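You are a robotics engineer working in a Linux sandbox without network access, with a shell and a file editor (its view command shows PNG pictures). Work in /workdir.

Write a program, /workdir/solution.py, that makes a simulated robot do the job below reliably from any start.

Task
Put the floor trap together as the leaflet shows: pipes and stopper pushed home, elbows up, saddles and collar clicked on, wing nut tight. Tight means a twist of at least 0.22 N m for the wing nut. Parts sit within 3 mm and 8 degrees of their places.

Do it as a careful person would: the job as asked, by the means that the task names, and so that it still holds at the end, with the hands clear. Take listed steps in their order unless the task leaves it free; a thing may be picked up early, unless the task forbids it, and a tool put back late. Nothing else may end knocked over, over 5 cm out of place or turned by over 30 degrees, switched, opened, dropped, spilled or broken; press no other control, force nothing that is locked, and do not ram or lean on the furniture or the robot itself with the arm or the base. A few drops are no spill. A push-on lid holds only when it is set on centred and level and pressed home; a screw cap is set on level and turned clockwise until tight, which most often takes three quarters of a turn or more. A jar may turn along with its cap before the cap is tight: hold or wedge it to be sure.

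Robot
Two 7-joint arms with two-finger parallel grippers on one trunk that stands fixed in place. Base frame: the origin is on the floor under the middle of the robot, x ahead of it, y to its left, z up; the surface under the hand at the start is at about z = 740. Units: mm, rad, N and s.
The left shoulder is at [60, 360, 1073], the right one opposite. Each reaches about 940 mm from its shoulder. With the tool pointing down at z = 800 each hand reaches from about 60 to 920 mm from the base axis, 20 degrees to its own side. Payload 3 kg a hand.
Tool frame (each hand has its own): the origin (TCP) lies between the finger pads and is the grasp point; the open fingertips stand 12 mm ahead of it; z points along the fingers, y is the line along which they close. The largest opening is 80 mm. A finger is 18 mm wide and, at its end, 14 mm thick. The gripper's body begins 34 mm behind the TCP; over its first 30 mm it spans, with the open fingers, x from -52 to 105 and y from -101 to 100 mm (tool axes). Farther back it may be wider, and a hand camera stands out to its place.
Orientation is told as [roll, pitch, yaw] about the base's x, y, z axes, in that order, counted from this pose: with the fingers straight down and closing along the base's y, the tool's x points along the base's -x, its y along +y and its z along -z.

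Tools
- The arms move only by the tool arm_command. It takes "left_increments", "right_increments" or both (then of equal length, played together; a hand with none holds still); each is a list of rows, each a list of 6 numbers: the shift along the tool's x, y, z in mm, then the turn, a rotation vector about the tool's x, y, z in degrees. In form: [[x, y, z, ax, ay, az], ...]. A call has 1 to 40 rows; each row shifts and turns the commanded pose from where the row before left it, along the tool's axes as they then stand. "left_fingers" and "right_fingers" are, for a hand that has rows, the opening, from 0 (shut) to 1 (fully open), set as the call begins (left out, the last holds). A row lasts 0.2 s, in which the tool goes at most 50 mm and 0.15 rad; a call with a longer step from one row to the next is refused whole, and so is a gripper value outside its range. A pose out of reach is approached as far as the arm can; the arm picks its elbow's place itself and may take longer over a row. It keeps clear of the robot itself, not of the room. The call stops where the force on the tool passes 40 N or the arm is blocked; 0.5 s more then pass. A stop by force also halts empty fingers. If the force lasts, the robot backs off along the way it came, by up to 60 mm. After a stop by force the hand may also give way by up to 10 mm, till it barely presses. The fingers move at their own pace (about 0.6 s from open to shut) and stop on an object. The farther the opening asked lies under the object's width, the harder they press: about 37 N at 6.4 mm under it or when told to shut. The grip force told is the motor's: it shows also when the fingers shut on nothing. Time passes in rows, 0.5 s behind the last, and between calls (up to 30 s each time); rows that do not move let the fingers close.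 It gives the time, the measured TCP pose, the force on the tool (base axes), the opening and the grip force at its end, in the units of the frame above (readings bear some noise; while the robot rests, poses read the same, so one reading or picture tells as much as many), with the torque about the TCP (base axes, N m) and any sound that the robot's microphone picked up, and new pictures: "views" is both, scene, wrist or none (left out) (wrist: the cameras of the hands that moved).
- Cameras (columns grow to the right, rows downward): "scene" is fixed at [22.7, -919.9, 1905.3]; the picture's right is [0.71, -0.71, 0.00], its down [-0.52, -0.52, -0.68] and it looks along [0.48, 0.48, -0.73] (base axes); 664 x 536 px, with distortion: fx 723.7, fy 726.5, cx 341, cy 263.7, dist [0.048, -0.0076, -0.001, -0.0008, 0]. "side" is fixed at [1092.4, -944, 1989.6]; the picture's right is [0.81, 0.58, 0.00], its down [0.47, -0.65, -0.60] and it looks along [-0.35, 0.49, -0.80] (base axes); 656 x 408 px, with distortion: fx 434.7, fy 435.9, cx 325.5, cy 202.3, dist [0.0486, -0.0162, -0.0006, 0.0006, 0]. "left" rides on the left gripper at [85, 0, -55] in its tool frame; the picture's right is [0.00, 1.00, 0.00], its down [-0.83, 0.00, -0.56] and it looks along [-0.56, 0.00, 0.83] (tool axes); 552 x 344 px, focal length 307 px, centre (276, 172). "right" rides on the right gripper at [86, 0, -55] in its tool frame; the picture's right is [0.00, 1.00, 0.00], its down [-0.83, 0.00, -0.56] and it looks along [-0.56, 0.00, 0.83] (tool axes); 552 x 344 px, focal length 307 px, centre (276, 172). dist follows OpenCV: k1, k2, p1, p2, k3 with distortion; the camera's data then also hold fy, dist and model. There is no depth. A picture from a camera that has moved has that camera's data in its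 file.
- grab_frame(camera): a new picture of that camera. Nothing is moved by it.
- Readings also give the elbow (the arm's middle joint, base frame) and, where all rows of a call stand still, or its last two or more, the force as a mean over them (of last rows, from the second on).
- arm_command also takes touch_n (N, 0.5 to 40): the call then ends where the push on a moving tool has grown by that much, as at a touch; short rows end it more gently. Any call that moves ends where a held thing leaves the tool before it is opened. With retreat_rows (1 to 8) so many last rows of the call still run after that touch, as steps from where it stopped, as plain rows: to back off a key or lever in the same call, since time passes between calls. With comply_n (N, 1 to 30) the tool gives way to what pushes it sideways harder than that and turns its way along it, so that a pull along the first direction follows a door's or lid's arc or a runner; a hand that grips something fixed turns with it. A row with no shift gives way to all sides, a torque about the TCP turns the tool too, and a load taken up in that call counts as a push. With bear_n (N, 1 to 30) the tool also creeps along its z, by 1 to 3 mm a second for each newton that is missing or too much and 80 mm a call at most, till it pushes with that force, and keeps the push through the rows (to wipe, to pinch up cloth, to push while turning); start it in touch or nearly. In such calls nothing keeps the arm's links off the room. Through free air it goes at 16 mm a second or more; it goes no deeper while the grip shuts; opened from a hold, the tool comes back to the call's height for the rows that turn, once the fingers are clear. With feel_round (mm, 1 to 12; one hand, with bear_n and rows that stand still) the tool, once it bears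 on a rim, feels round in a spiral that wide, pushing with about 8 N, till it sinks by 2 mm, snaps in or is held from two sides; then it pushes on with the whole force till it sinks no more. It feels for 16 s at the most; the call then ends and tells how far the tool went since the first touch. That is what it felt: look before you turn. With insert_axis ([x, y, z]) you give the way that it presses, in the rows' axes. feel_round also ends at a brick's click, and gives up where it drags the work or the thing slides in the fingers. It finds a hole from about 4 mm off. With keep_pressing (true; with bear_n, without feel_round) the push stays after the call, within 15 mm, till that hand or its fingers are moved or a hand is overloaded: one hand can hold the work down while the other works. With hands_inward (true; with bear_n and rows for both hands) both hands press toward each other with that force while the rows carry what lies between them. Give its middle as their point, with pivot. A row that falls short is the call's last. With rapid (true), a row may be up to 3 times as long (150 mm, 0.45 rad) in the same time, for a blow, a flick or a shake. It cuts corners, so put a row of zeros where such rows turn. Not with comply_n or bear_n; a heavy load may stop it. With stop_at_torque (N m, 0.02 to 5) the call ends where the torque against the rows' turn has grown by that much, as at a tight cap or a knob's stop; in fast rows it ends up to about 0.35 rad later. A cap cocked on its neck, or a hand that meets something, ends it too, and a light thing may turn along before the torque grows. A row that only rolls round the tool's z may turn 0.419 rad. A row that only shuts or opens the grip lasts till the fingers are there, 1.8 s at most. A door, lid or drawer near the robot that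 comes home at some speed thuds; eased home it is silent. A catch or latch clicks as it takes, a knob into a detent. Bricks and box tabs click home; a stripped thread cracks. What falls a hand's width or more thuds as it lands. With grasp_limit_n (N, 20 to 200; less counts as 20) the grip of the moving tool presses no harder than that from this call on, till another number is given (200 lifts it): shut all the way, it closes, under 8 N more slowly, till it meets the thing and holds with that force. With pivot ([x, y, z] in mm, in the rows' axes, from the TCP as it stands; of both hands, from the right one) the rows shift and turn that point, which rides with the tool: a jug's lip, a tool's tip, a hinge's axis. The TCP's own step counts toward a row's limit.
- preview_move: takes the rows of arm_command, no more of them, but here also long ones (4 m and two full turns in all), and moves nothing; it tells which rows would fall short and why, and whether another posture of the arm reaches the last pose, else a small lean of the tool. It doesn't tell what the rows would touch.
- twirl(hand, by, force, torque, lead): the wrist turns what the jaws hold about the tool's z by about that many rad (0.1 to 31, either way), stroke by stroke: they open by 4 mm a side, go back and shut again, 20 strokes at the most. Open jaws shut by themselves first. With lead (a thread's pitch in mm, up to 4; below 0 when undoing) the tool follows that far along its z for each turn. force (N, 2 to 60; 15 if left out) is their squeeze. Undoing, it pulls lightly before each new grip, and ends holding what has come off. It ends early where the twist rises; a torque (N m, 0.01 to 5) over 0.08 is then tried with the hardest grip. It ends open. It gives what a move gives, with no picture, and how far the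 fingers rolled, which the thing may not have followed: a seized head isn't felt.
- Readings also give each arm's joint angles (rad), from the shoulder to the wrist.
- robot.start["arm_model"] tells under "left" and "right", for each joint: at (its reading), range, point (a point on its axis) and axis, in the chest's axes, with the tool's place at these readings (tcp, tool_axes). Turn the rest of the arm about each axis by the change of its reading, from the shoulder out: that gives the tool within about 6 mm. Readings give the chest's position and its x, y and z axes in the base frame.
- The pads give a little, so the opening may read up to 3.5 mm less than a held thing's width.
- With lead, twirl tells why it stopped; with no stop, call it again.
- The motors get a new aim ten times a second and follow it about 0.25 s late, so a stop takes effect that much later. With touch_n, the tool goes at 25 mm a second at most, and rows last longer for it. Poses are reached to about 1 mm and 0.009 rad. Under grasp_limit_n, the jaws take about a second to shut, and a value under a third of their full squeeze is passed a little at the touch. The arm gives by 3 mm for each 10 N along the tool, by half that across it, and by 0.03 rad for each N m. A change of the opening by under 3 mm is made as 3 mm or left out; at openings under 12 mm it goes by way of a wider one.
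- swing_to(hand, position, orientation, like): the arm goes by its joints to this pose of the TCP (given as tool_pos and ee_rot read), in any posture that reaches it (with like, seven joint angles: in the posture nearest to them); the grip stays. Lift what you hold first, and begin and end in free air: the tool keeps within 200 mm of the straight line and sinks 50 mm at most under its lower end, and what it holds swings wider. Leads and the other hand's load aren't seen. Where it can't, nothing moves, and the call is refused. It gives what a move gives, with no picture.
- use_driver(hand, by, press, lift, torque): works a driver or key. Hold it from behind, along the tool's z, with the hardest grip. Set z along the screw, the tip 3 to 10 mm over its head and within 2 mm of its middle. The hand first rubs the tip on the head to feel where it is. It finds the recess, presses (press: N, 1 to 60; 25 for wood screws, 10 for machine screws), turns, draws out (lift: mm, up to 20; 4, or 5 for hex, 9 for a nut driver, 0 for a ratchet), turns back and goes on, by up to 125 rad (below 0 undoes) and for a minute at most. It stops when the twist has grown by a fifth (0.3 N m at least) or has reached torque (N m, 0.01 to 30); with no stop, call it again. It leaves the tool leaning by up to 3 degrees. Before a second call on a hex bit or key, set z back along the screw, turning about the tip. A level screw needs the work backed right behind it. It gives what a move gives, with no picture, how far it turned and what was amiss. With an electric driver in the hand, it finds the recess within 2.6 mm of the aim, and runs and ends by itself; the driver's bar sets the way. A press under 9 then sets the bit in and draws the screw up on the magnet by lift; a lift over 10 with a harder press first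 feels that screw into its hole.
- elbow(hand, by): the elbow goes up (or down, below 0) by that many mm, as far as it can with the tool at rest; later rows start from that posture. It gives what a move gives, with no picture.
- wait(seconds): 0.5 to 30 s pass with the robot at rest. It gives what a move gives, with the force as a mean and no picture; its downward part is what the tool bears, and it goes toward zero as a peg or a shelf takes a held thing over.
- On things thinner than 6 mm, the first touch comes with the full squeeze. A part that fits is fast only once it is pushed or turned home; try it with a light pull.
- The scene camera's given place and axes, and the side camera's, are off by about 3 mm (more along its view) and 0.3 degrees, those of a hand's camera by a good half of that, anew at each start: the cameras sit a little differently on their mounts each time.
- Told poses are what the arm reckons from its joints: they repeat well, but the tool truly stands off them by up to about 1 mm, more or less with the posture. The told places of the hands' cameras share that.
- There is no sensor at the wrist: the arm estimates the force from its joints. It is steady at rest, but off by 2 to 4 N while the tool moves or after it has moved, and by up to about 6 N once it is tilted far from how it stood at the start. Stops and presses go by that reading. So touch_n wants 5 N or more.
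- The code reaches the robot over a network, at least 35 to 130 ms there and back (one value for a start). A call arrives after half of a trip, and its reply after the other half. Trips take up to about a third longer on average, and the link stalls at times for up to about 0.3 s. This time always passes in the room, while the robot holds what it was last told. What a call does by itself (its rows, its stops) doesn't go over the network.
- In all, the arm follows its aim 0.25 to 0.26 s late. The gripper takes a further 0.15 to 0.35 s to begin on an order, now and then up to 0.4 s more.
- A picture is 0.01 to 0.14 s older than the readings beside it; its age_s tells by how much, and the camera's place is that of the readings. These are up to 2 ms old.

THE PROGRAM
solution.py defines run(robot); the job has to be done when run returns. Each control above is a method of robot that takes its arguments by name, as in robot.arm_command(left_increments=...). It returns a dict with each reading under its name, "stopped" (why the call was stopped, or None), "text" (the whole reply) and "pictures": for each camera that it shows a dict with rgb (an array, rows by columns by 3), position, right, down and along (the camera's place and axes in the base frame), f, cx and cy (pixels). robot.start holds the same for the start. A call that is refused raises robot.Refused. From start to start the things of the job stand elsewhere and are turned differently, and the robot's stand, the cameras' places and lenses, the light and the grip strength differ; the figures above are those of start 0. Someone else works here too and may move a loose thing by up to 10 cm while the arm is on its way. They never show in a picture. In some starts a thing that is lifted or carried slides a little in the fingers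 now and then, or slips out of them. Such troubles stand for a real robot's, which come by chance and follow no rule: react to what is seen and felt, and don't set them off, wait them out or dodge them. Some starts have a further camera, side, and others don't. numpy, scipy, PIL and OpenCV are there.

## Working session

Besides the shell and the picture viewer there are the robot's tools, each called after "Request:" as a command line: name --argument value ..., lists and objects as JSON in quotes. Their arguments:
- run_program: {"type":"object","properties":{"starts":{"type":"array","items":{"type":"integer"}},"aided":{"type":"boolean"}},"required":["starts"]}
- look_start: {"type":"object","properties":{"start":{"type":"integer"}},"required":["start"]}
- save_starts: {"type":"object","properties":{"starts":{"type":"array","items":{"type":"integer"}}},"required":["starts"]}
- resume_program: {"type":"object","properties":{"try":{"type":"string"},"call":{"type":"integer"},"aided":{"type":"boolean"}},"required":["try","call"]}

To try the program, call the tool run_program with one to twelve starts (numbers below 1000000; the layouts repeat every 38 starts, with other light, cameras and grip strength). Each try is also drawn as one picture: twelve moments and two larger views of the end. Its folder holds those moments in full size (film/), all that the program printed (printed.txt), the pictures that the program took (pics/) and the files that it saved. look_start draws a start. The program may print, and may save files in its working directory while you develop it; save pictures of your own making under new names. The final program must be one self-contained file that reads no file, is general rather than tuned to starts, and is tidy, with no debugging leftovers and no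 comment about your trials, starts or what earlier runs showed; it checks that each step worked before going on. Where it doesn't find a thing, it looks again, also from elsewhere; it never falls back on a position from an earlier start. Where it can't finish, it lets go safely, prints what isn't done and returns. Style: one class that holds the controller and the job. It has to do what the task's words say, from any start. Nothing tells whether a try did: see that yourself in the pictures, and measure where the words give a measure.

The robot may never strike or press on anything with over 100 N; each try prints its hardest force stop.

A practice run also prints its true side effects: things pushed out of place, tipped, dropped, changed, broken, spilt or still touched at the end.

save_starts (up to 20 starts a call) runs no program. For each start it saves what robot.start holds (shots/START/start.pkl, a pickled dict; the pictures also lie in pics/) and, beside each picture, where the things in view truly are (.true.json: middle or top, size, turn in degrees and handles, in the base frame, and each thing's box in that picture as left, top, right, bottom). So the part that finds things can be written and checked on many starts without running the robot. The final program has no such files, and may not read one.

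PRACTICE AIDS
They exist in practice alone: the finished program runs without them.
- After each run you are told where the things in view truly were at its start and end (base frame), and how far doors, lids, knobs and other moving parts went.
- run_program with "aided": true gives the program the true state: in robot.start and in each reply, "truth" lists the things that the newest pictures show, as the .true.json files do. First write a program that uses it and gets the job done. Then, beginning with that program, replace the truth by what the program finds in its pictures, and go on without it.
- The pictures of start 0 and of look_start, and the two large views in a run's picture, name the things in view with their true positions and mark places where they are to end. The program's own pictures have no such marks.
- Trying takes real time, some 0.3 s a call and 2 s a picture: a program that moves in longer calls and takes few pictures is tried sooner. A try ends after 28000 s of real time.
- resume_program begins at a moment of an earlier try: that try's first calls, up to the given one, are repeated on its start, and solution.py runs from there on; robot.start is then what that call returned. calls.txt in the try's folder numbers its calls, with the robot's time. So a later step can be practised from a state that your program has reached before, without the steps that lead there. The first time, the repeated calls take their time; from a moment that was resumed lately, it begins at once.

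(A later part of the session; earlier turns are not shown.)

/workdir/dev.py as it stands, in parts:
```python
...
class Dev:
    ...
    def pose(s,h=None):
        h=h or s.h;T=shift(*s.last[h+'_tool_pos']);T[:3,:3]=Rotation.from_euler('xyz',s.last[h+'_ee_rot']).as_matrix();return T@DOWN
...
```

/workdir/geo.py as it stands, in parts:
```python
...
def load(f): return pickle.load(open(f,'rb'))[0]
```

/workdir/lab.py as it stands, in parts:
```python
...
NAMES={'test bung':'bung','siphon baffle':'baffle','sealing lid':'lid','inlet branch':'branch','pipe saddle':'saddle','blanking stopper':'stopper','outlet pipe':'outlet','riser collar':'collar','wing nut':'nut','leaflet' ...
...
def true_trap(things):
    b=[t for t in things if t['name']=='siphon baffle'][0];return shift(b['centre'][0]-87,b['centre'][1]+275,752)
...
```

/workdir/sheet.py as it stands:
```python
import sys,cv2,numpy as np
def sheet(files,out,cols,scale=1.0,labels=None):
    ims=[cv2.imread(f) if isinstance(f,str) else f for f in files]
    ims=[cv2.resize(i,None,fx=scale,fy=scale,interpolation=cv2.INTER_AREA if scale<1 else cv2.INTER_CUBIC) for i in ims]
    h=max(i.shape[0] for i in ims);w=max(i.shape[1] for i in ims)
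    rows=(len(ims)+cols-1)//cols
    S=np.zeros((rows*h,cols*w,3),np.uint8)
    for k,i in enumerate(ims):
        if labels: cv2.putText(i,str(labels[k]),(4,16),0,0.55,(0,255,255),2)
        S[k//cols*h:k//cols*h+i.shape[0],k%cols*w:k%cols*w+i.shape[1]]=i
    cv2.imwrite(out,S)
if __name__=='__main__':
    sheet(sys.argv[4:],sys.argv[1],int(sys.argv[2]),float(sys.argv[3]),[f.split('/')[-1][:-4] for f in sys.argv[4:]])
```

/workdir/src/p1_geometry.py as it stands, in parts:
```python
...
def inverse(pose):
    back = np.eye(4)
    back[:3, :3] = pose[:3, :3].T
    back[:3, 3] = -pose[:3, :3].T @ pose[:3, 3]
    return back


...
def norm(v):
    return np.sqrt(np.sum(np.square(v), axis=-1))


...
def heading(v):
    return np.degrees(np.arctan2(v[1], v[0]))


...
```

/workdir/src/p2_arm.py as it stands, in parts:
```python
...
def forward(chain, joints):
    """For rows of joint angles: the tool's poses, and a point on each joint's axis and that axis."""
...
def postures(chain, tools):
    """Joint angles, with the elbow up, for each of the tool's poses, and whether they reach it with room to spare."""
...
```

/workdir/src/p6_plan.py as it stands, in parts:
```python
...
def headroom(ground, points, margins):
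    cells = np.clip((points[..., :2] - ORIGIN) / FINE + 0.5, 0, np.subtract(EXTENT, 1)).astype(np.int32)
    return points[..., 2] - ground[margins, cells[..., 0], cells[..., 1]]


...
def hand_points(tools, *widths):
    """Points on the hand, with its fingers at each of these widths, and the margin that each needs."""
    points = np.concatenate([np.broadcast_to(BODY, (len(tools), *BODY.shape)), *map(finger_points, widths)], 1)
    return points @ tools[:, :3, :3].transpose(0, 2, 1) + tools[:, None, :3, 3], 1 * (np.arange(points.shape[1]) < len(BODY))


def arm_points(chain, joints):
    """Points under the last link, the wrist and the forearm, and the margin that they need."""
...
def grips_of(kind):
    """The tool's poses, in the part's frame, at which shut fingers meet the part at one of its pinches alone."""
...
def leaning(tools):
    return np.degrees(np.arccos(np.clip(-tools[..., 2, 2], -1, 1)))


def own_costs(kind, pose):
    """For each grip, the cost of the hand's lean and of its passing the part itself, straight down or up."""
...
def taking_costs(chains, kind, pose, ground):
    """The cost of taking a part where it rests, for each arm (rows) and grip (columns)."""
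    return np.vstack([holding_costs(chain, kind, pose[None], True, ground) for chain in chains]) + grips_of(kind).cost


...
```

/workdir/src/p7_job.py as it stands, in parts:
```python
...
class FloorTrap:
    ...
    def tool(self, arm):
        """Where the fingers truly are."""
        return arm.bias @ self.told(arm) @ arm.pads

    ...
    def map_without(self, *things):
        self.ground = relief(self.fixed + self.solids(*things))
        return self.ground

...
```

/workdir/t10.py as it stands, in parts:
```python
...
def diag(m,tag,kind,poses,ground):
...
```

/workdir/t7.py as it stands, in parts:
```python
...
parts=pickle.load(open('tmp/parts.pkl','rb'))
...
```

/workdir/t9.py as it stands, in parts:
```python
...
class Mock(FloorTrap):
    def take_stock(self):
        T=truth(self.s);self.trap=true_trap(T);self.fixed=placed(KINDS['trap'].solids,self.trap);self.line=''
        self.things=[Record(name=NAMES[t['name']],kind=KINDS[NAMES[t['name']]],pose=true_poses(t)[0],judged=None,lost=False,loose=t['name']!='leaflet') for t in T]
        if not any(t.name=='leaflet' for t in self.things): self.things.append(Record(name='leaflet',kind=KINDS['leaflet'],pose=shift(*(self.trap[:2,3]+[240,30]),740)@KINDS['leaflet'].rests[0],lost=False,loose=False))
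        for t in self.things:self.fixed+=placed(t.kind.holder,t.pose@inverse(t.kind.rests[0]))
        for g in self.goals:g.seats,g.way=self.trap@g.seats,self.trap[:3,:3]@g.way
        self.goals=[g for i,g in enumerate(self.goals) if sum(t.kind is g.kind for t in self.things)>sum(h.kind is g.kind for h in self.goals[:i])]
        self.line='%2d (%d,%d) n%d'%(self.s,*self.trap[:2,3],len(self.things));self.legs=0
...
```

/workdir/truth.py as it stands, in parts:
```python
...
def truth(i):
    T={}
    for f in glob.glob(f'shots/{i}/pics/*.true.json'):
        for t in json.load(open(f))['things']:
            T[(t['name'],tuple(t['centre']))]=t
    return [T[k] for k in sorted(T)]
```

View /workdir/start0/pics/000_scene.png

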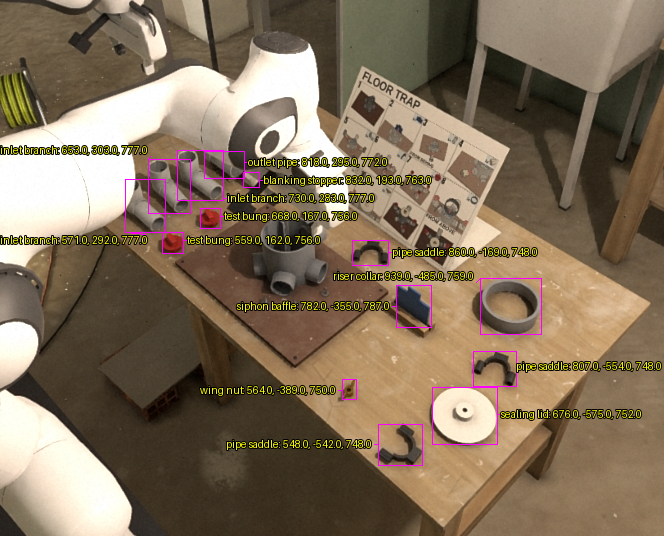

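```bash
cd /workdir; cat truth.py; cat t7.py; export OMP_NUM_THREADS=1; python3 - <<'E'
from lab import *
from truth import truth
for s in range(38):
    T=truth(s);tr=true_trap(T)
    L=[t for t in T if t['name']=='leaflet']
    strip=[(NAMES[t['name']],(np.array(t['centre'])-tr[:3,3])[:2].round().tolist()) for t in T if t['name']!='leaflet' and t['centre'][0]-tr[0,3]>110 and abs(t['centre'][1]-tr[1,3])<260]
    print(s,tr[:2,3].round(),[((np.array(t['centre'])-tr[:3,3]).round().tolist(),t['yaw']) for t in L],strip)
P=pickle.load(open('tmp/parts.pkl','rb'));print(type(P),list(P)[:5])
E
```

```text
import json,glob
def truth(i):
    T={}
    for f in glob.glob(f'shots/{i}/pics/*.true.json'):
        for t in json.load(open(f))['things']:
            T[(t['name'],tuple(t['centre']))]=t
    return [T[k] for k in sorted(T)]
from lab import *
parts=pickle.load(open('tmp/parts.pkl','rb'))
def per(n): return {1:1e-3,12:180}.get(len(KINDS[n].yaws),360)
def err(n,P,s):
    return min((norm(P[:3,3]-Q[:3,3]).round(1),round(abs((heading(P[:3,1])-heading(Q[:3,1])+per(n)/2)%per(n)-per(n)/2))) for m,Q in parts[s] if m==n)
for s in [int(a) for a in sys.argv[1:]] or STARTS:
    st,V,things=survey(s);t0=time.time()
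    for h in('left','right'):
        w=wood_tones([v for v in V if v.hand==h and v.tag[0]=='s'])
        for v in V:
            if v.hand==h:v.wood=w
    floor=np.zeros(CELLS,int);allowed=np.ones(CELLS,bool)
    t=time.time();r=search(KINDS['trap'],[v for v in V if v.tag[0]=='s'],[],floor,allowed,1);line='%d trap %.2f %s %.0fs'%(s,r[0].score,err('trap',r[0].pose,s),time.time()-t)
    T={h:calibrate([v for v in V if v.hand==h],r[0].pose)[1] for h in('left','right')};trap=T['right']
    for v in V:v.pose=trap@inverse(T[v.hand])@v.pose
    known=placed(KINDS['trap'].solids,trap)[1:]
    G=np.stack(np.meshgrid(*[CORNER[i]+CELL*np.arange(CELLS[i]) for i in(0,1)],[746],indexing='ij'),-1).reshape(-1,3)
    floor=2*(distance(placed(KINDS['trap'].solids[:1],trap),G)<0).reshape(CELLS)
    for n in('leaflet','lid','branch','outlet','stopper','collar','baffle','bung','saddle','nut'):
        k=KINDS[n];t=time.time();R=search(k,V,known,floor,allowed,k.count+1);line+=' | '+n[:3]
        for i,r in enumerate(R):
            e=err(n,r.pose,s);line+=' %s%.2f/%.2f%s'%('' if i<k.count else '(',r.quality,r.score,'' if e[0]<3.5 and e[1]<3 or i>=k.count else '!%s,%s'%e)
        for r in R[:k.count]:known+=placed(k.solids,r.pose)
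    print(line,'t %.0f'%(time.time()-t0),flush=True)
0 [695. -80.] [] [('saddle', [165.0, -89.0]), ('bung', [157.0, 89.0])]
1 [644.  70.] [] [('saddle', [178.0, -207.0]), ('bung', [151.0, 5.0]), ('bung', [194.0, 160.0])]
2 [644. -80.] [] [('stopper', [172.0, 190.0]), ('saddle', [173.0, -207.0]), ('saddle', [185.0, -99.0]), ('bung', [197.0, 37.0])]
3 [644. -80.] [] [('stopper', [137.0, 225.0]), ('saddle', [166.0, -125.0]), ('bung', [164.0, 83.0]), ('nut', [224.0, -253.0])]
4 [644. -80.] [] [('stopper', [159.0, 230.0]), ('saddle', [164.0, -34.0]), ('bung', [160.0, 96.0])]
5 [694.  20.] [] [('stopper', [174.0, 251.0]), ('saddle', [153.0, -162.0]), ('bung', [161.0, 160.0])]
6 [695.  20.] [] [('saddle', [143.0, -217.0])]
7 [694. -80.] [] [('stopper', [141.0, 236.0]), ('bung', [181.0, 56.0])]
8 [644. -80.] [] [('bung', [175.0, 49.0])]
9 [644.  20.] [] [('stopper', [142.0, 247.0]), ('saddle', [173.0, -118.0]), ('bung', [170.0, 117.0])]
10 [694. -30.] [] [('saddle', [144.0, -32.0]), ('bung', [168.0, 152.0])]
11 [645. -80.] [] [('stopper', [215.0, 235.0]), ('bung', [182.0, 153.0])]
12 [695.  70.] [] [('saddle', [160.0, -254.0])]
13 [644. -80.] [] [('saddle', [180.0, -142.0]), ('bung', [186.0, 135.0])]
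14 [644. -80.] [] [('bung', [132.0, 172.0]), ('bung', [150.0, 10.0])]
15 [644. -30.] [] [('stopper', [179.0, 256.0]), ('saddle', [177.0, -134.0]), ('bung', [163.0, 119.0])]
16 [694.  70.] [] [('stopper', [134.0, 239.0]), ('saddle', [193.0, -207.0]), ('bung', [146.0, 75.0]), ('bung', [152.0, 149.0])]
17 [644. -30.] [] [('stopper', [157.0, 230.0]), ('saddle', [231.0, -241.0]), ('bung', [176.0, 111.0])]
18 [644. -80.] [] [('saddle', [166.0, -118.0]), ('bung', [178.0, 154.0])]
19 [644. -30.] [] [('stopper', [184.0, 259.0]), ('saddle', [158.0, -133.0]), ('bung', [193.0, 112.0])]
20 [694.  70.] [] [('stopper', [152.0, 185.0]), ('saddle', [168.0, -70.0]), ('bung', [180.0, 102.0])]
21 [694.  20.] [] [('saddle', [167.0, -240.0]), ('bung', [161.0, 114.0])]
22 [694.  20.] [] [('stopper', [144.0, 200.0]), ('saddle', [159.0, -104.0])]
23 [644. -80.] [] [('saddle', [182.0, -59.0]), ('bung', [148.0, 172.0])]
24 [644. -80.] [] [('saddle', [206.0, -190.0]), ('bung', [179.0, -36.0]), ('bung', [181.0, 179.0])]
25 [645.  20.] [] [('stopper', [166.0, 255.0]), ('saddle', [175.0, -95.0]), ('bung', [172.0, 93.0])]
26 [644.  20.] [] [('saddle', [139.0, -195.0]), ('bung', [137.0, 183.0])]
27 [644.  20.] [] []
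28 [ 694. -130.] [] [('stopper', [178.0, 245.0]), ('saddle', [185.0, -56.0]), ('bung', [158.0, 171.0])]
29 [645. -80.] [] [('saddle', [172.0, -111.0]), ('saddle', [181.0, -205.0]), ('bung', [142.0, 51.0]), ('bung', [155.0, 155.0])]
30 [695. -30.] [] [('stopper', [186.0, 178.0]), ('saddle', [188.0, -79.0]), ('bung', [197.0, 258.0])]
31 [644. -80.] [] [('stopper', [196.0, 216.0]), ('saddle', [189.0, -190.0]), ('bung', [162.0, 82.0]), ('bung', [178.0, -93.0])]
32 [644. -80.] [] [('stopper', [200.0, 196.0]), ('saddle', [180.0, -117.0]), ('bung', [183.0, 91.0])]
33 [644. -80.] [] [('stopper', [158.0, 207.0]), ('bung', [147.0, 107.0]), ('bung', [160.0, -99.0])]
34 [644. -30.] [] [('stopper', [142.0, 221.0]), ('saddle', [167.0, -24.0]), ('bung', [172.0, 122.0])]
35 [644.  70.] [] [('stopper', [183.0, 242.0]), ('saddle', [147.0, -141.0]), ('bung', [177.0, 94.0])]
36 [644. -30.] [] [('bung', [152.0, 32.0])]
37 [694.  20.] [] [('stopper', [161.0, 200.0]), ('saddle', [174.0, -127.0]), ('bung', [173.0, 64.0])]
<class 'dict'> [0, 1, 10, 12, 17]
```

```bash
cd /workdir; export OMP_NUM_THREADS=1; python3 - <<'E'
from lab import *
P=pickle.load(open('tmp/parts.pkl','rb'))
for s in P:
    tr=[p for n,p in P[s] if n=='trap'][0]
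    for n,p in P[s]:
        if n=='leaflet': q=inverse(tr)@p;print(s,tr[:3,3].round(),q[:3,3].round(),round(heading(q[:3,1])-90,1))
E
python3 t10.py 0 2 7 8 20 28 34 5 2>&1 | cut -c1-250 | grep -v 'baf:'
```

```text
0 [695. -80. 752.] [238. -40. -11.] -1.2
1 [645.  70. 752.] [247.   8. -11.] 0.2
10 [695. -29. 752.] [243.  45. -11.] 5.4
12 [695.  70. 752.] [242.  76. -11.] 6.1
17 [644. -31. 752.] [259.  51. -11.] 0.1
21 [695.  21. 752.] [236.  46. -11.] 0.6
24 [645. -81. 752.] [249. 114. -11.] 1.8
28 [ 695. -130.  752.] [252.   6. -11.] -0.3
Trying again: no grip leads the bung to its place.
bung [157.  89. -12.] yaw -77
  take grips 120 own 72 body 5 fingers 72 both 5 | r ik 8 +hand 0 +arm 0 | l ik 8 +hand 0 +arm 0
  seat grips 120 own 144 body 118 fingers 144 both 118 | r ik 104 +hand 90 +arm 88 | l ik 64 +hand 60 +arm 60
  entry grips 120 own 144 body 136 fingers 144 both 136 | r ik 104 +hand 102 +arm 98 | l ik 76 +hand 72 +arm 72
Trying again: no grip leads the bung to its place.
bung [197.  37. -12.] yaw 151
  take grips 120 own 72 body 0 fingers 34 both 0 | r ik 18 +hand 0 +arm 0 | l ik 6 +hand 0 +arm 0
  seat grips 120 own 144 body 116 fingers 144 both 116 | r ik 108 +hand 88 +arm 88 | l ik 78 +hand 66 +arm 66
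  entry grips 120 own 144 body 136 fingers 144 both 136 | r ik 108 +hand 102 +arm 98 | l ik 78 +hand 78 +arm 78
Trying again: no grip leads the bung to its place.
bung [181.  56. -12.] yaw 26
  take grips 120 own 72 body 1 fingers 44 both 1 | r ik 6 +hand 0 +arm 0 | l ik 0 +hand 0 +arm 0
  seat grips 120 own 144 body 116 fingers 144 both 116 | r ik 104 +hand 88 +arm 88 | l ik 64 +hand 60 +arm 60
  entry grips 120 own 144 body 136 fingers 144 both 136 | r ik 104 +hand 102 +arm 98 | l ik 76 +hand 72 +arm 72
Trying again: no grip leads the bung to its place.
bung [175.  49. -12.] yaw -114
  take grips 120 own 72 body 0 fingers 26 both 0 | r ik 24 +hand 0 +arm 0 | l ik 10 +hand 0 +arm 0
  seat grips 120 own 144 body 116 fingers 144 both 116 | r ik 108 +hand 88 +arm 88 | l ik 78 +hand 66 +arm 66
  entry grips 120 own 144 body 136 fingers 144 both 136 | r ik 108 +hand 102 +arm 98 | l ik 78 +hand 78 +arm 78
Trying again: no grip leads the saddle to its place.
saddle [139.11 -72.53  -3.7 ] yaw 95
  take grips 478 own 178 body 0 fingers 74 both 0 | r ik 15 +hand 0 +arm 0 | l ik 15 +hand 0 +arm 0
  seat grips 478 own 376 body 50 fingers 324 both 50 | r ik 192 +hand 50 +arm 50 | l ik 312 +hand 50 +arm 50
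  entry grips 478 own 376 body 142 fingers 376 both 142 | r ik 192 +hand 132 +arm 126 | l ik 324 +hand 120 +arm 114
Trying again: no grip leads the saddle to its place.
saddle [181.47 -84.78  -3.7 ] yaw 173
  take grips 478 own 178 body 0 fingers 48 both 0 | r ik 18 +hand 0 +arm 0 | l ik 0 +hand 0 +arm 0
  seat grips 478 own 376 body 50 fingers 324 both 50 | r ik 204 +hand 34 +arm 34 | l ik 196 +hand 50 +arm 50
  entry grips 478 own 376 body 142 fingers 376 both 142 | r ik 220 +hand 108 +arm 102 | l ik 222 +hand 128 +arm 128
Trying again: no grip leads the saddle to its place.
saddle [193.49 -12.21  -3.7 ] yaw -66
  take grips 478 own 178 body 0 fingers 18 both 0 | r ik 77 +hand 0 +arm 0 | l ik 26 +hand 0 +arm 0
  seat grips 478 own 376 body 50 fingers 324 both 50 | r ik 228 +hand 50 +arm 50 | l ik 324 +hand 50 +arm 50
  entry grips 478 own 376 body 142 fingers 376 both 142 | r ik 228 +hand 108 +arm 102 | l ik 324 +hand 120 +arm 114
saddle [ -99.11 -145.5     8.3 ] yaw 60
  take grips 478 own 178 body 22 fingers 96 both 18 | r ik 146 +hand 17 +arm 17 | l ik 82 +hand 11 +arm 11
  seat grips 478 own 376 body 48 fingers 324 both 48 | r ik 116 +hand 0 +arm 0 | l ik 312 +hand 48 +arm 48
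  entry grips 478 own 376 body 134 fingers 376 both 134 | r ik 116 +hand 0 +arm 0 | l ik 312 +hand 134 +arm 134
```

View /workdir/tmp/a.png

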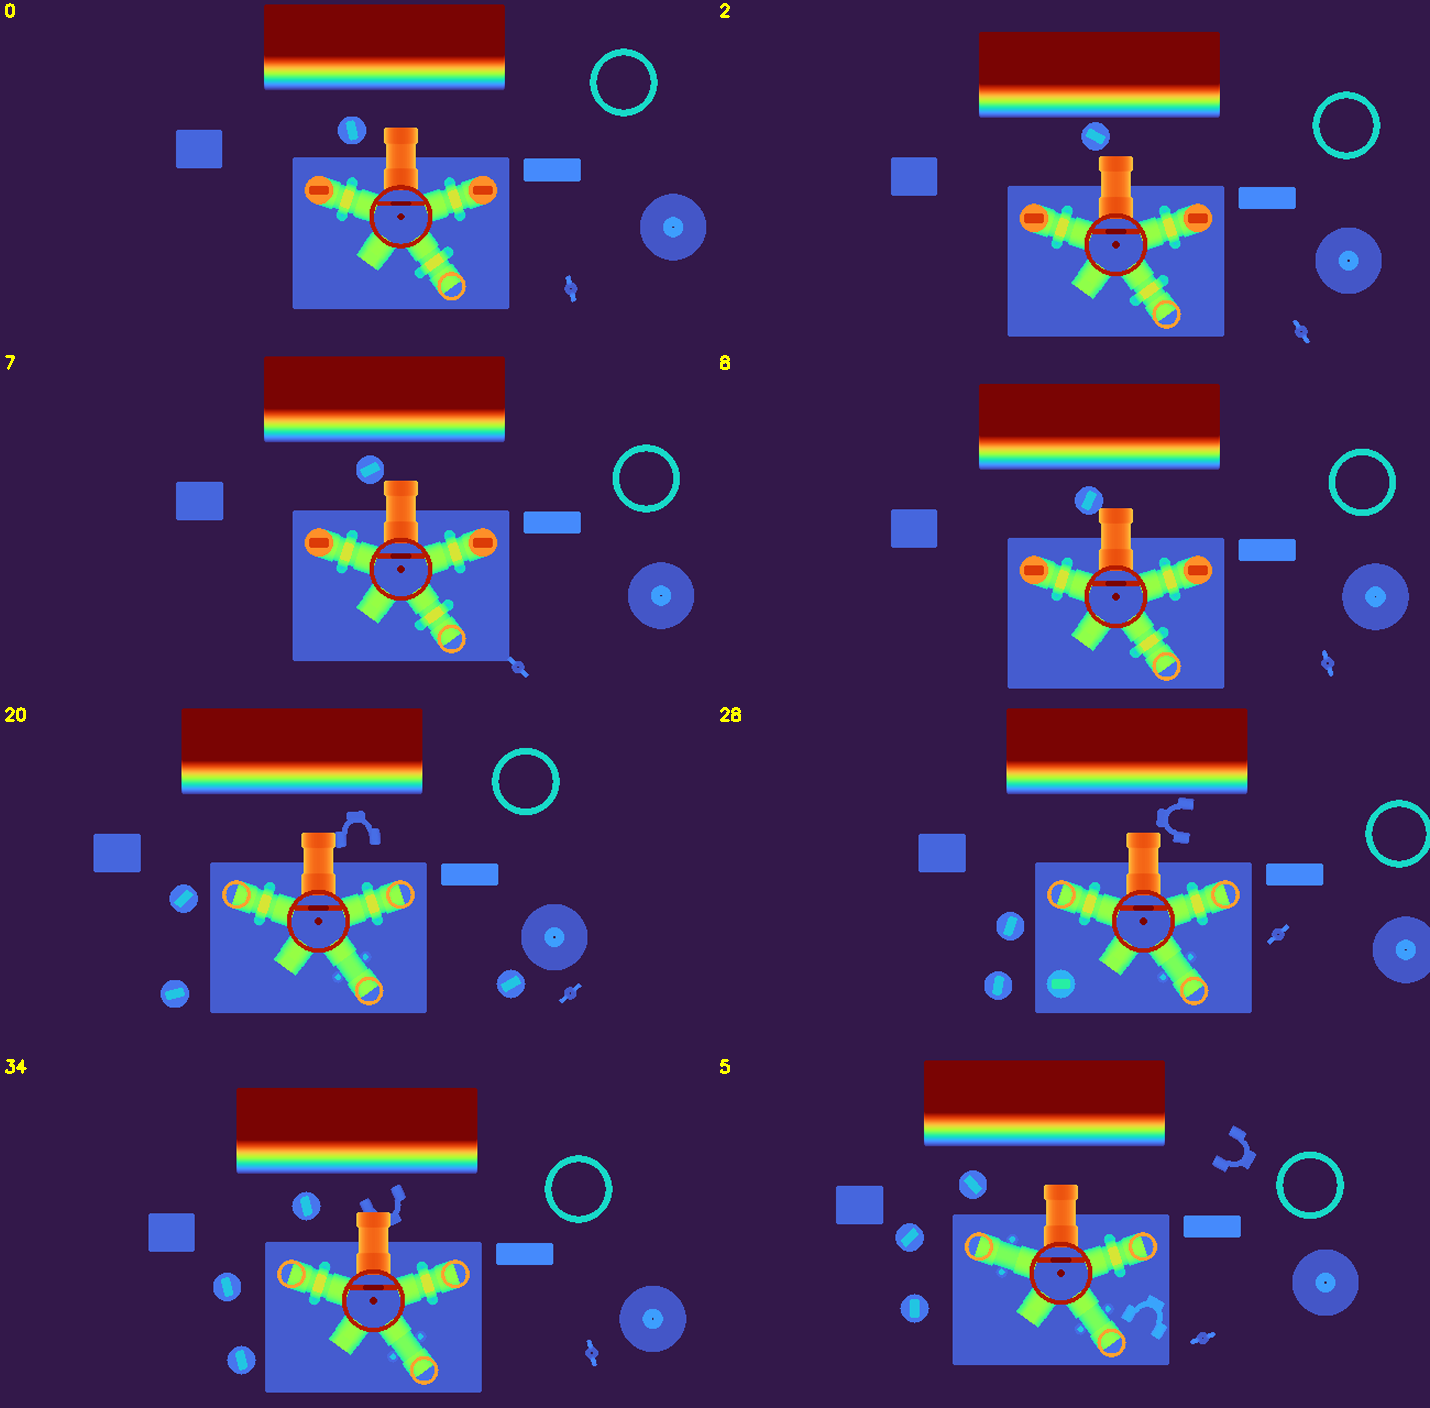

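View /workdir/start0/pics/000_side.png

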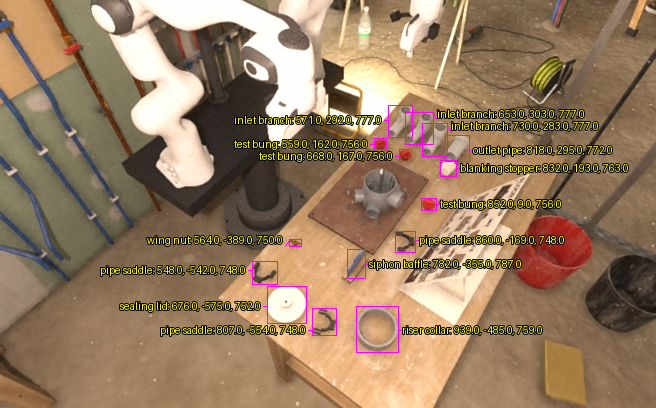

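```bash
cd /workdir; export OMP_NUM_THREADS=1; cat > t13.py <<'E'
from t10 import *
for s in map(int,sys.argv[1:]):
    m=Mock(Record(start=st));m.s=s;m.take_stock()
    for th in m.things:
        if not th.loose:continue
        p=(inverse(m.trap)@th.pose)[:3,3]
        if p[0]>110 and abs(p[1])<135:
            g=m.map_without(th);c=taking_costs(m.chains,th.kind,th.pose,g)
            diag(m,'%d (%d) %s %s yaw %.0f cost %.1f'%(s,m.trap[0,3],th.name,p[:2].round(),heading(th.pose[:3,1]),c.min()),th.kind,th.pose[None],g)
E
python3 t13.py 0 2 3 4 7 8 24 29 31 36 20 28 30 34 37
```

```text
0 (695) saddle [ 142. -106.] yaw 126 cost 1.6 grips 478 own 178 body 13 fingers 74 both 13 | r ik 24 +hand 3 +arm 2 | l ik 0 +hand 0 +arm 0
0 (695) bung [157.  89.] yaw -77 cost inf grips 120 own 72 body 20 fingers 72 both 20 | r ik 8 +hand 1 +arm 0 best -66 | l ik 8 +hand 0 +arm 0
2 (644) saddle [ 179. -127.] yaw 169 cost 2.4 grips 478 own 178 body 7 fingers 72 both 6 | r ik 59 +hand 4 +arm 2 | l ik 0 +hand 0 +arm 0
2 (644) bung [197.  37.] yaw 151 cost inf grips 120 own 72 body 3 fingers 62 both 3 | r ik 18 +hand 0 +arm 0 | l ik 6 +hand 0 +arm 0
3 (644) bung [164.  83.] yaw -28 cost inf grips 120 own 72 body 10 fingers 72 both 10 | r ik 21 +hand 2 +arm 0 best -9 | l ik 10 +hand 0 +arm 0
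4 (644) saddle [136. -26.] yaw 74 cost 2.4 grips 478 own 178 body 12 fingers 96 both 10 | r ik 63 +hand 5 +arm 1 | l ik 14 +hand 0 +arm 0
4 (644) bung [160.  96.] yaw -41 cost inf grips 120 own 72 body 9 fingers 72 both 9 | r ik 5 +hand 0 +arm 0 | l ik 9 +hand 0 +arm 0
7 (694) bung [181.  56.] yaw 26 cost inf grips 120 own 72 body 6 fingers 72 both 6 | r ik 6 +hand 1 +arm 0 best -102 | l ik 0 +hand 0 +arm 0
8 (644) bung [175.  49.] yaw -114 cost inf grips 120 own 72 body 6 fingers 72 both 6 | r ik 24 +hand 0 +arm 0 | l ik 10 +hand 0 +arm 0
24 (644) bung [179. -36.] yaw 133 cost inf grips 120 own 72 body 6 fingers 72 both 6 | r ik 19 +hand 6 +arm 0 best -8 | l ik 0 +hand 0 +arm 0
29 (645) bung [142.  51.] yaw -131 cost inf grips 120 own 72 body 7 fingers 72 both 7 | r ik 19 +hand 0 +arm 0 | l ik 10 +hand 0 +arm 0
31 (644) bung [162.  82.] yaw -116 cost inf grips 120 own 72 body 13 fingers 72 both 13 | r ik 19 +hand 2 +arm 0 best -8 | l ik 10 +hand 0 +arm 0
31 (644) bung [178. -93.] yaw 103 cost 0.5 grips 120 own 72 body 7 fingers 72 both 7 | r ik 30 +hand 5 +arm 3 | l ik 0 +hand 0 +arm 0
36 (644) bung [152.  32.] yaw -43 cost inf grips 120 own 72 body 7 fingers 72 both 7 | r ik 12 +hand 0 +arm 0 | l ik 8 +hand 0 +arm 0
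20 (694) saddle [139. -73.] yaw 95 cost inf grips 478 own 178 body 26 fingers 100 both 18 | r ik 15 +hand 0 +arm 0 | l ik 15 +hand 0 +arm 0
20 (694) bung [180. 102.] yaw -99 cost 1.0 grips 120 own 72 body 9 fingers 72 both 9 | r ik 0 +hand 0 +arm 0 | l ik 10 +hand 4 +arm 4
28 (694) saddle [181. -85.] yaw 173 cost inf grips 478 own 178 body 3 fingers 74 both 2 | r ik 18 +hand 1 +arm 0 best -67 | l ik 0 +hand 0 +arm 0
30 (695) saddle [171. -56.] yaw 37 cost inf grips 478 own 178 body 9 fingers 72 both 8 | r ik 2 +hand 0 +arm 0 | l ik 0 +hand 0 +arm 0
34 (644) saddle [193. -12.] yaw -66 cost inf grips 478 own 178 body 18 fingers 94 both 14 | r ik 77 +hand 7 +arm 0 best -16 | l ik 26 +hand 0 +arm 0
34 (644) bung [172. 122.] yaw -75 cost 0.5 grips 120 own 72 body 12 fingers 72 both 12 | r ik 6 +hand 2 +arm 0 best -92 | l ik 27 +hand 7 +arm 7
37 (694) bung [173.  64.] yaw 16 cost 3.0 grips 120 own 72 body 6 fingers 72 both 6 | r ik 0 +hand 0 +arm 0 | l ik 12 +hand 1 +arm 1
```

```bash
cd /workdir; export OMP_NUM_THREADS=1; cat > t14.py <<'E'
from t9 import *
s=int(sys.argv[1]);name=sys.argv[2]
m=Mock(Record(start=st));m.s=s;m.take_stock()
print(m.chains[0].limits.T,m.chains[1].limits.T)
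for th in m.things:
    p=(inverse(m.trap)@th.pose)[:3,3]
    if th.name==name and p[0]>110 and abs(p[1])<135:
        ground=m.map_without(th);g=grips_of(th.kind);own=own_costs(th.kind,th.pose);c=np.flatnonzero(np.isfinite(own));tools=th.pose@g.tool[c]
        pts,mm=hand_points(tools,g.opening[c],g.width[c]);hr=headroom(ground,pts,mm);hb=hr[:,mm==1].min(1);hf=hr[:,mm==0].min(1)
        Q=[postures(ch,tools) for ch in m.chains]
        for i in np.flatnonzero((hb>-8)&(hf>-1)):
            t=tools[i];line='w%.0f at %s lean %.0f to %4.0f cam %4.0f body %.0f'%(g.width[c[i]],t[:3,3].round(),leaning(t),heading(t[:3,2]),heading(t[:3,0]),hb[i])
            for (q,ok),ch in zip(Q,m.chains):
                e=norm(forward(ch,q[i:i+1])[0][0,:3,3]-t[:3,3]);line+=' | %d e%.0f q4 %.2f q5 %.2f q6 %.2f q7 %.2f arm %.0f'%(ok[i],e,*q[i,3:],headroom(ground,*arm_points(ch,q[i:i+1])).min())
            print(line)
E
python3 t14.py 20 saddle; python3 t14.py 34 saddle
```

```text
[[-2.86 -1.73 -2.86  0.1  -2.86 -0.58 -3.65]
 [ 2.86  1.73  2.86  3.04  2.86  3.12  2.08]] [[-2.86 -1.73 -2.86  0.1  -2.86 -0.58 -3.65]
 [ 2.86  1.73  2.86  3.04  2.86  3.12  2.08]]
w28 at [885.   2. 756.] lean 19 to    5 cam -175 body 10 | 0 e228 q4 0.55 q5 -0.04 q6 0.92 q7 0.39 arm -81 | 0 e228 q4 0.55 q5 -0.06 q6 0.95 q7 0.59 arm -203
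w28 at [885.   2. 756.] lean 9 to    5 cam -175 body 31 | 0 e233 q4 0.55 q5 -0.02 q6 1.08 q7 0.35 arm -83 | 0 e231 q4 0.55 q5 -0.03 q6 1.09 q7 0.53 arm -214
w28 at [886.   2. 756.] lean 1 to -175 cam -175 body 17 | 0 e156 q4 0.55 q5 0.00 q6 1.19 q7 0.32 arm -12 | 0 e154 q4 0.55 q5 0.00 q6 1.19 q7 0.49 arm -84
w28 at [886.   2. 755.] lean 39 to    5 cam    5 body 14 | 0 e59 q4 0.55 q5 -0.10 q6 0.48 q7 -2.56 arm -72 | 0 e64 q4 0.55 q5 -0.15 q6 0.57 q7 -2.31 arm -131
w28 at [887.   2. 756.] lean 29 to    5 cam    5 body 26 | 0 e215 q4 0.55 q5 -0.07 q6 0.75 q7 -2.68 arm -126 | 0 e217 q4 0.55 q5 -0.10 q6 0.80 q7 -2.46 arm -206
w28 at [888.   2. 756.] lean 19 to    5 cam -175 body 10 | 0 e232 q4 0.55 q5 -0.04 q6 0.92 q7 0.39 arm -83 | 0 e232 q4 0.55 q5 -0.06 q6 0.95 q7 0.59 arm -205
w28 at [888.   2. 756.] lean 9 to    5 cam -175 body 31 | 0 e224 q4 0.55 q5 -0.02 q6 1.07 q7 0.35 arm -76 | 0 e222 q4 0.55 q5 -0.03 q6 1.08 q7 0.53 arm -184
w28 at [889.   2. 756.] lean 1 to -175 cam -175 body 9 | 0 e159 q4 0.55 q5 0.00 q6 1.19 q7 0.32 arm -13 | 0 e156 q4 0.55 q5 0.00 q6 1.19 q7 0.49 arm -85
w16 at [839.  29. 757.] lean 1 to -175 cam    5 body 4 | 0 e214 q4 0.55 q5 0.00 q6 1.26 q7 -2.77 arm -157 | 0 e200 q4 0.55 q5 0.00 q6 1.28 q7 -2.66 arm -202
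w16 at [839.  29. 757.] lean 11 to -175 cam -175 body 44 | 0 e159 q4 0.55 q5 0.03 q6 1.36 q7 0.36 arm -44 | 0 e162 q4 0.55 q5 0.04 q6 1.38 q7 0.46 arm -113
w16 at [840.  29. 757.] lean 21 to -175 cam -175 body 4 | 0 e196 q4 0.55 q5 0.05 q6 1.50 q7 0.35 arm -84 | 0 e168 q4 0.55 q5 0.06 q6 1.51 q7 0.45 arm -99
w16 at [841.  29. 757.] lean 31 to -175 cam -175 body 25 | 0 e223 q4 0.55 q5 0.06 q6 1.63 q7 0.35 arm -70 | 0 e201 q4 0.55 q5 0.08 q6 1.64 q7 0.45 arm -157
w16 at [841.  29. 756.] lean 41 to -175 cam -175 body 12 | 0 e244 q4 0.55 q5 0.08 q6 1.75 q7 0.37 arm -50 | 0 e225 q4 0.55 q5 0.10 q6 1.76 q7 0.47 arm -163
w16 at [843. -33. 757.] lean 9 to    5 cam -175 body 32 | 0 e171 q4 0.55 q5 -0.02 q6 1.11 q7 0.33 arm -57 | 0 e217 q4 0.55 q5 -0.03 q6 1.12 q7 0.59 arm -192
w16 at [843. -33. 757.] lean 9 to    5 cam    5 body 30 | 0 e170 q4 0.55 q5 -0.02 q6 1.11 q7 -2.81 arm -83 | 0 e217 q4 0.55 q5 -0.03 q6 1.12 q7 -2.55 arm -207
w16 at [844. -33. 757.] lean 1 to -175 cam -175 body 48 | 0 e206 q4 0.55 q5 0.00 q6 1.28 q7 0.31 arm -58 | 0 e179 q4 0.55 q5 0.00 q6 1.22 q7 0.55 arm -119
w16 at [844. -33. 757.] lean 1 to -175 cam    5 body -8 | 0 e206 q4 0.55 q5 0.00 q6 1.28 q7 -2.84 arm -102 | 0 e178 q4 0.55 q5 0.00 q6 1.22 q7 -2.59 arm -119
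w16 at [845. -33. 757.] lean 11 to -175 cam -175 body 44 | 0 e147 q4 0.55 q5 0.02 q6 1.39 q7 0.29 arm -27 | 0 e162 q4 0.55 q5 0.04 q6 1.35 q7 0.52 arm -84
w16 at [845. -33. 757.] lean 21 to -175 cam -175 body 36 | 0 e177 q4 0.55 q5 0.04 q6 1.53 q7 0.29 arm -23 | 0 e196 q4 0.55 q5 0.06 q6 1.47 q7 0.51 arm -107
w16 at [846. -33. 757.] lean 31 to -175 cam -175 body 25 | 0 e210 q4 0.55 q5 0.05 q6 1.66 q7 0.29 arm -10 | 0 e222 q4 0.55 q5 0.09 q6 1.59 q7 0.51 arm -157
w16 at [846. -32. 756.] lean 41 to -175 cam -175 body 0 | 0 e234 q4 0.55 q5 0.07 q6 1.79 q7 0.30 arm -15 | 0 e242 q4 0.55 q5 0.12 q6 1.70 q7 0.53 arm -177
w8 at [865.  20. 757.] lean 9 to  -30 cam  -27 body -2 | 0 e227 q4 0.55 q5 -0.05 q6 1.15 q7 -2.17 arm -150 | 0 e210 q4 0.55 q5 0.01 q6 1.10 q7 -3.22 arm -189
w8 at [867.  19. 756.] lean 21 to  154 cam  153 body -3 | 0 e194 q4 0.55 q5 0.10 q6 1.39 q7 0.84 arm -24 | 0 e203 q4 0.55 q5 -0.00 q6 1.51 q7 -0.07 arm -151
w8 at [869. -19. 757.] lean 1 to -175 cam -143 body -1 | 0 e168 q4 0.55 q5 0.00 q6 1.22 q7 -0.25 arm -16 | 0 e148 q4 0.55 q5 0.00 q6 1.20 q7 1.08 arm -82
[[-2.86 -1.73 -2.86  0.1  -2.86 -0.58 -3.65]
 [ 2.86  1.73  2.86  3.04  2.86  3.12  2.08]] [[-2.86 -1.73 -2.86  0.1  -2.86 -0.58 -3.65]
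 [ 2.86  1.73  2.86  3.04  2.86  3.12  2.08]]
w28 at [790. -63. 756.] lean 19 to -156 cam -156 body 38 | 0 e184 q4 0.55 q5 -0.00 q6 1.61 q7 -0.03 arm -131 | 0 e151 q4 0.55 q5 0.10 q6 1.41 q7 0.86 arm -97
w28 at [790. -64. 756.] lean 9 to -156 cam -156 body 36 | 0 e110 q4 0.55 q5 -0.00 q6 1.41 q7 -0.03 arm -79 | 0 e207 q4 0.55 q5 0.05 q6 1.36 q7 0.90 arm -162
w28 at [789. -64. 756.] lean 1 to   24 cam   24 body 3 | 1 e0 q4 0.88 q5 0.00 q6 1.00 q7 -3.17 arm -16 | 0 e193 q4 0.55 q5 -0.01 q6 1.26 q7 -2.19 arm -158
w28 at [789. -64. 756.] lean 1 to   24 cam -156 body 2 | 1 e0 q4 0.88 q5 0.00 q6 1.00 q7 -0.03 arm -16 | 0 e193 q4 0.55 q5 -0.01 q6 1.26 q7 0.95 arm -158
w28 at [789. -64. 755.] lean 39 to -156 cam -156 body -4 | 0 e186 q4 0.55 q5 -0.01 q6 1.86 q7 -0.03 arm -100 | 0 e186 q4 0.55 q5 0.18 q6 1.61 q7 0.85 arm -112
w28 at [788. -64. 756.] lean 29 to -156 cam -156 body 26 | 0 e155 q4 0.55 q5 -0.00 q6 1.72 q7 -0.03 arm -80 | 0 e161 q4 0.55 q5 0.14 q6 1.51 q7 0.85 arm -96
w28 at [787. -64. 756.] lean 19 to -156 cam -156 body 35 | 0 e182 q4 0.55 q5 -0.00 q6 1.61 q7 -0.03 arm -131 | 0 e156 q4 0.55 q5 0.10 q6 1.41 q7 0.87 arm -103
w28 at [787. -65. 756.] lean 9 to -156 cam -156 body 26 | 0 e56 q4 0.55 q5 -0.00 q6 1.39 q7 -0.03 arm -35 | 0 e206 q4 0.55 q5 0.05 q6 1.36 q7 0.90 arm -182
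w28 at [786. -65. 756.] lean 1 to   24 cam   24 body -8 | 1 e0 q4 0.92 q5 0.00 q6 0.98 q7 -3.17 arm -16 | 0 e191 q4 0.55 q5 -0.01 q6 1.26 q7 -2.19 arm -158
w28 at [786. -65. 756.] lean 1 to   24 cam -156 body -8 | 1 e0 q4 0.92 q5 0.00 q6 0.98 q7 -0.03 arm -16 | 0 e191 q4 0.55 q5 -0.01 q6 1.26 q7 0.95 arm -158
w16 at [843. -74. 757.] lean 1 to   24 cam -156 body -7 | 0 e178 q4 0.55 q5 0.00 q6 1.26 q7 -0.07 arm -111 | 0 e145 q4 0.55 q5 -0.00 q6 1.17 q7 0.93 arm -62
w16 at [842. -74. 757.] lean 11 to   24 cam -156 body 8 | 0 e0 q4 0.56 q5 0.01 q6 0.95 q7 -0.08 arm -22 | 0 e229 q4 0.55 q5 -0.06 q6 1.12 q7 0.99 arm -165
w16 at [841. -74. 757.] lean 21 to   24 cam -156 body 7 | 1 e0 q4 1.01 q5 0.03 q6 0.52 q7 -0.10 arm -57 | 0 e230 q4 0.55 q5 -0.11 q6 1.04 q7 1.08 arm -175
w16 at [819. -17. 757.] lean 19 to -156 cam -156 body 8 | 0 e155 q4 0.55 q5 0.00 q6 1.53 q7 0.01 arm -75 | 0 e147 q4 0.55 q5 0.09 q6 1.42 q7 0.81 arm -49
w16 at [817. -17. 757.] lean 11 to   24 cam   24 body 2 | 0 e0 q4 0.64 q5 -0.00 q6 0.91 q7 -3.13 arm -35 | 0 e173 q4 0.55 q5 -0.07 q6 1.15 q7 -2.19 arm -127
w16 at [816. -18. 757.] lean 21 to   24 cam   24 body 24 | 1 e0 q4 1.03 q5 -0.00 q6 0.51 q7 -3.13 arm -67 | 0 e39 q4 0.55 q5 -0.18 q6 0.97 q7 -2.07 arm -43
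w17 at [792. -63. 756.] lean 10 to  108 cam  -66 body -1 | 1 e0 q4 0.79 q5 0.15 q6 1.05 q7 -1.72 arm 10 | 0 e203 q4 0.55 q5 -0.04 q6 1.38 q7 -3.73 arm -154
w17 at [792. -63. 756.] lean 10 to  108 cam  114 body -1 | 1 e0 q4 0.79 q5 0.15 q6 1.05 q7 1.42 arm 10 | 0 e203 q4 0.55 q5 -0.04 q6 1.38 q7 -0.59 arm -204
w17 at [792. -62. 756.] lean 1 to   24 cam  -66 body 4 | 1 e0 q4 0.83 q5 0.00 q6 1.02 q7 -1.60 arm -16 | 0 e195 q4 0.55 q5 -0.01 q6 1.26 q7 -3.76 arm -159
w17 at [792. -62. 756.] lean 1 to   24 cam  114 body 4 | 1 e0 q4 0.83 q5 0.00 q6 1.02 q7 1.54 arm -16 | 0 e195 q4 0.55 q5 -0.01 q6 1.26 q7 -0.62 arm -207
w8 at [813. -74. 757.] lean 11 to   -5 cam   -8 body -2 | 1 e0 q4 0.98 q5 -0.08 q6 0.78 q7 -2.56 arm -40 | 0 e204 q4 0.55 q5 -0.03 q6 1.09 q7 -2.72 arm -162
w8 at [813. -74. 756.] lean 21 to   -7 cam   -8 body 24 | 1 e0 q4 1.18 q5 -0.20 q6 0.51 q7 -2.43 arm -70 | 0 e52 q4 0.55 q5 -0.08 q6 0.84 q7 -2.65 arm -80
```

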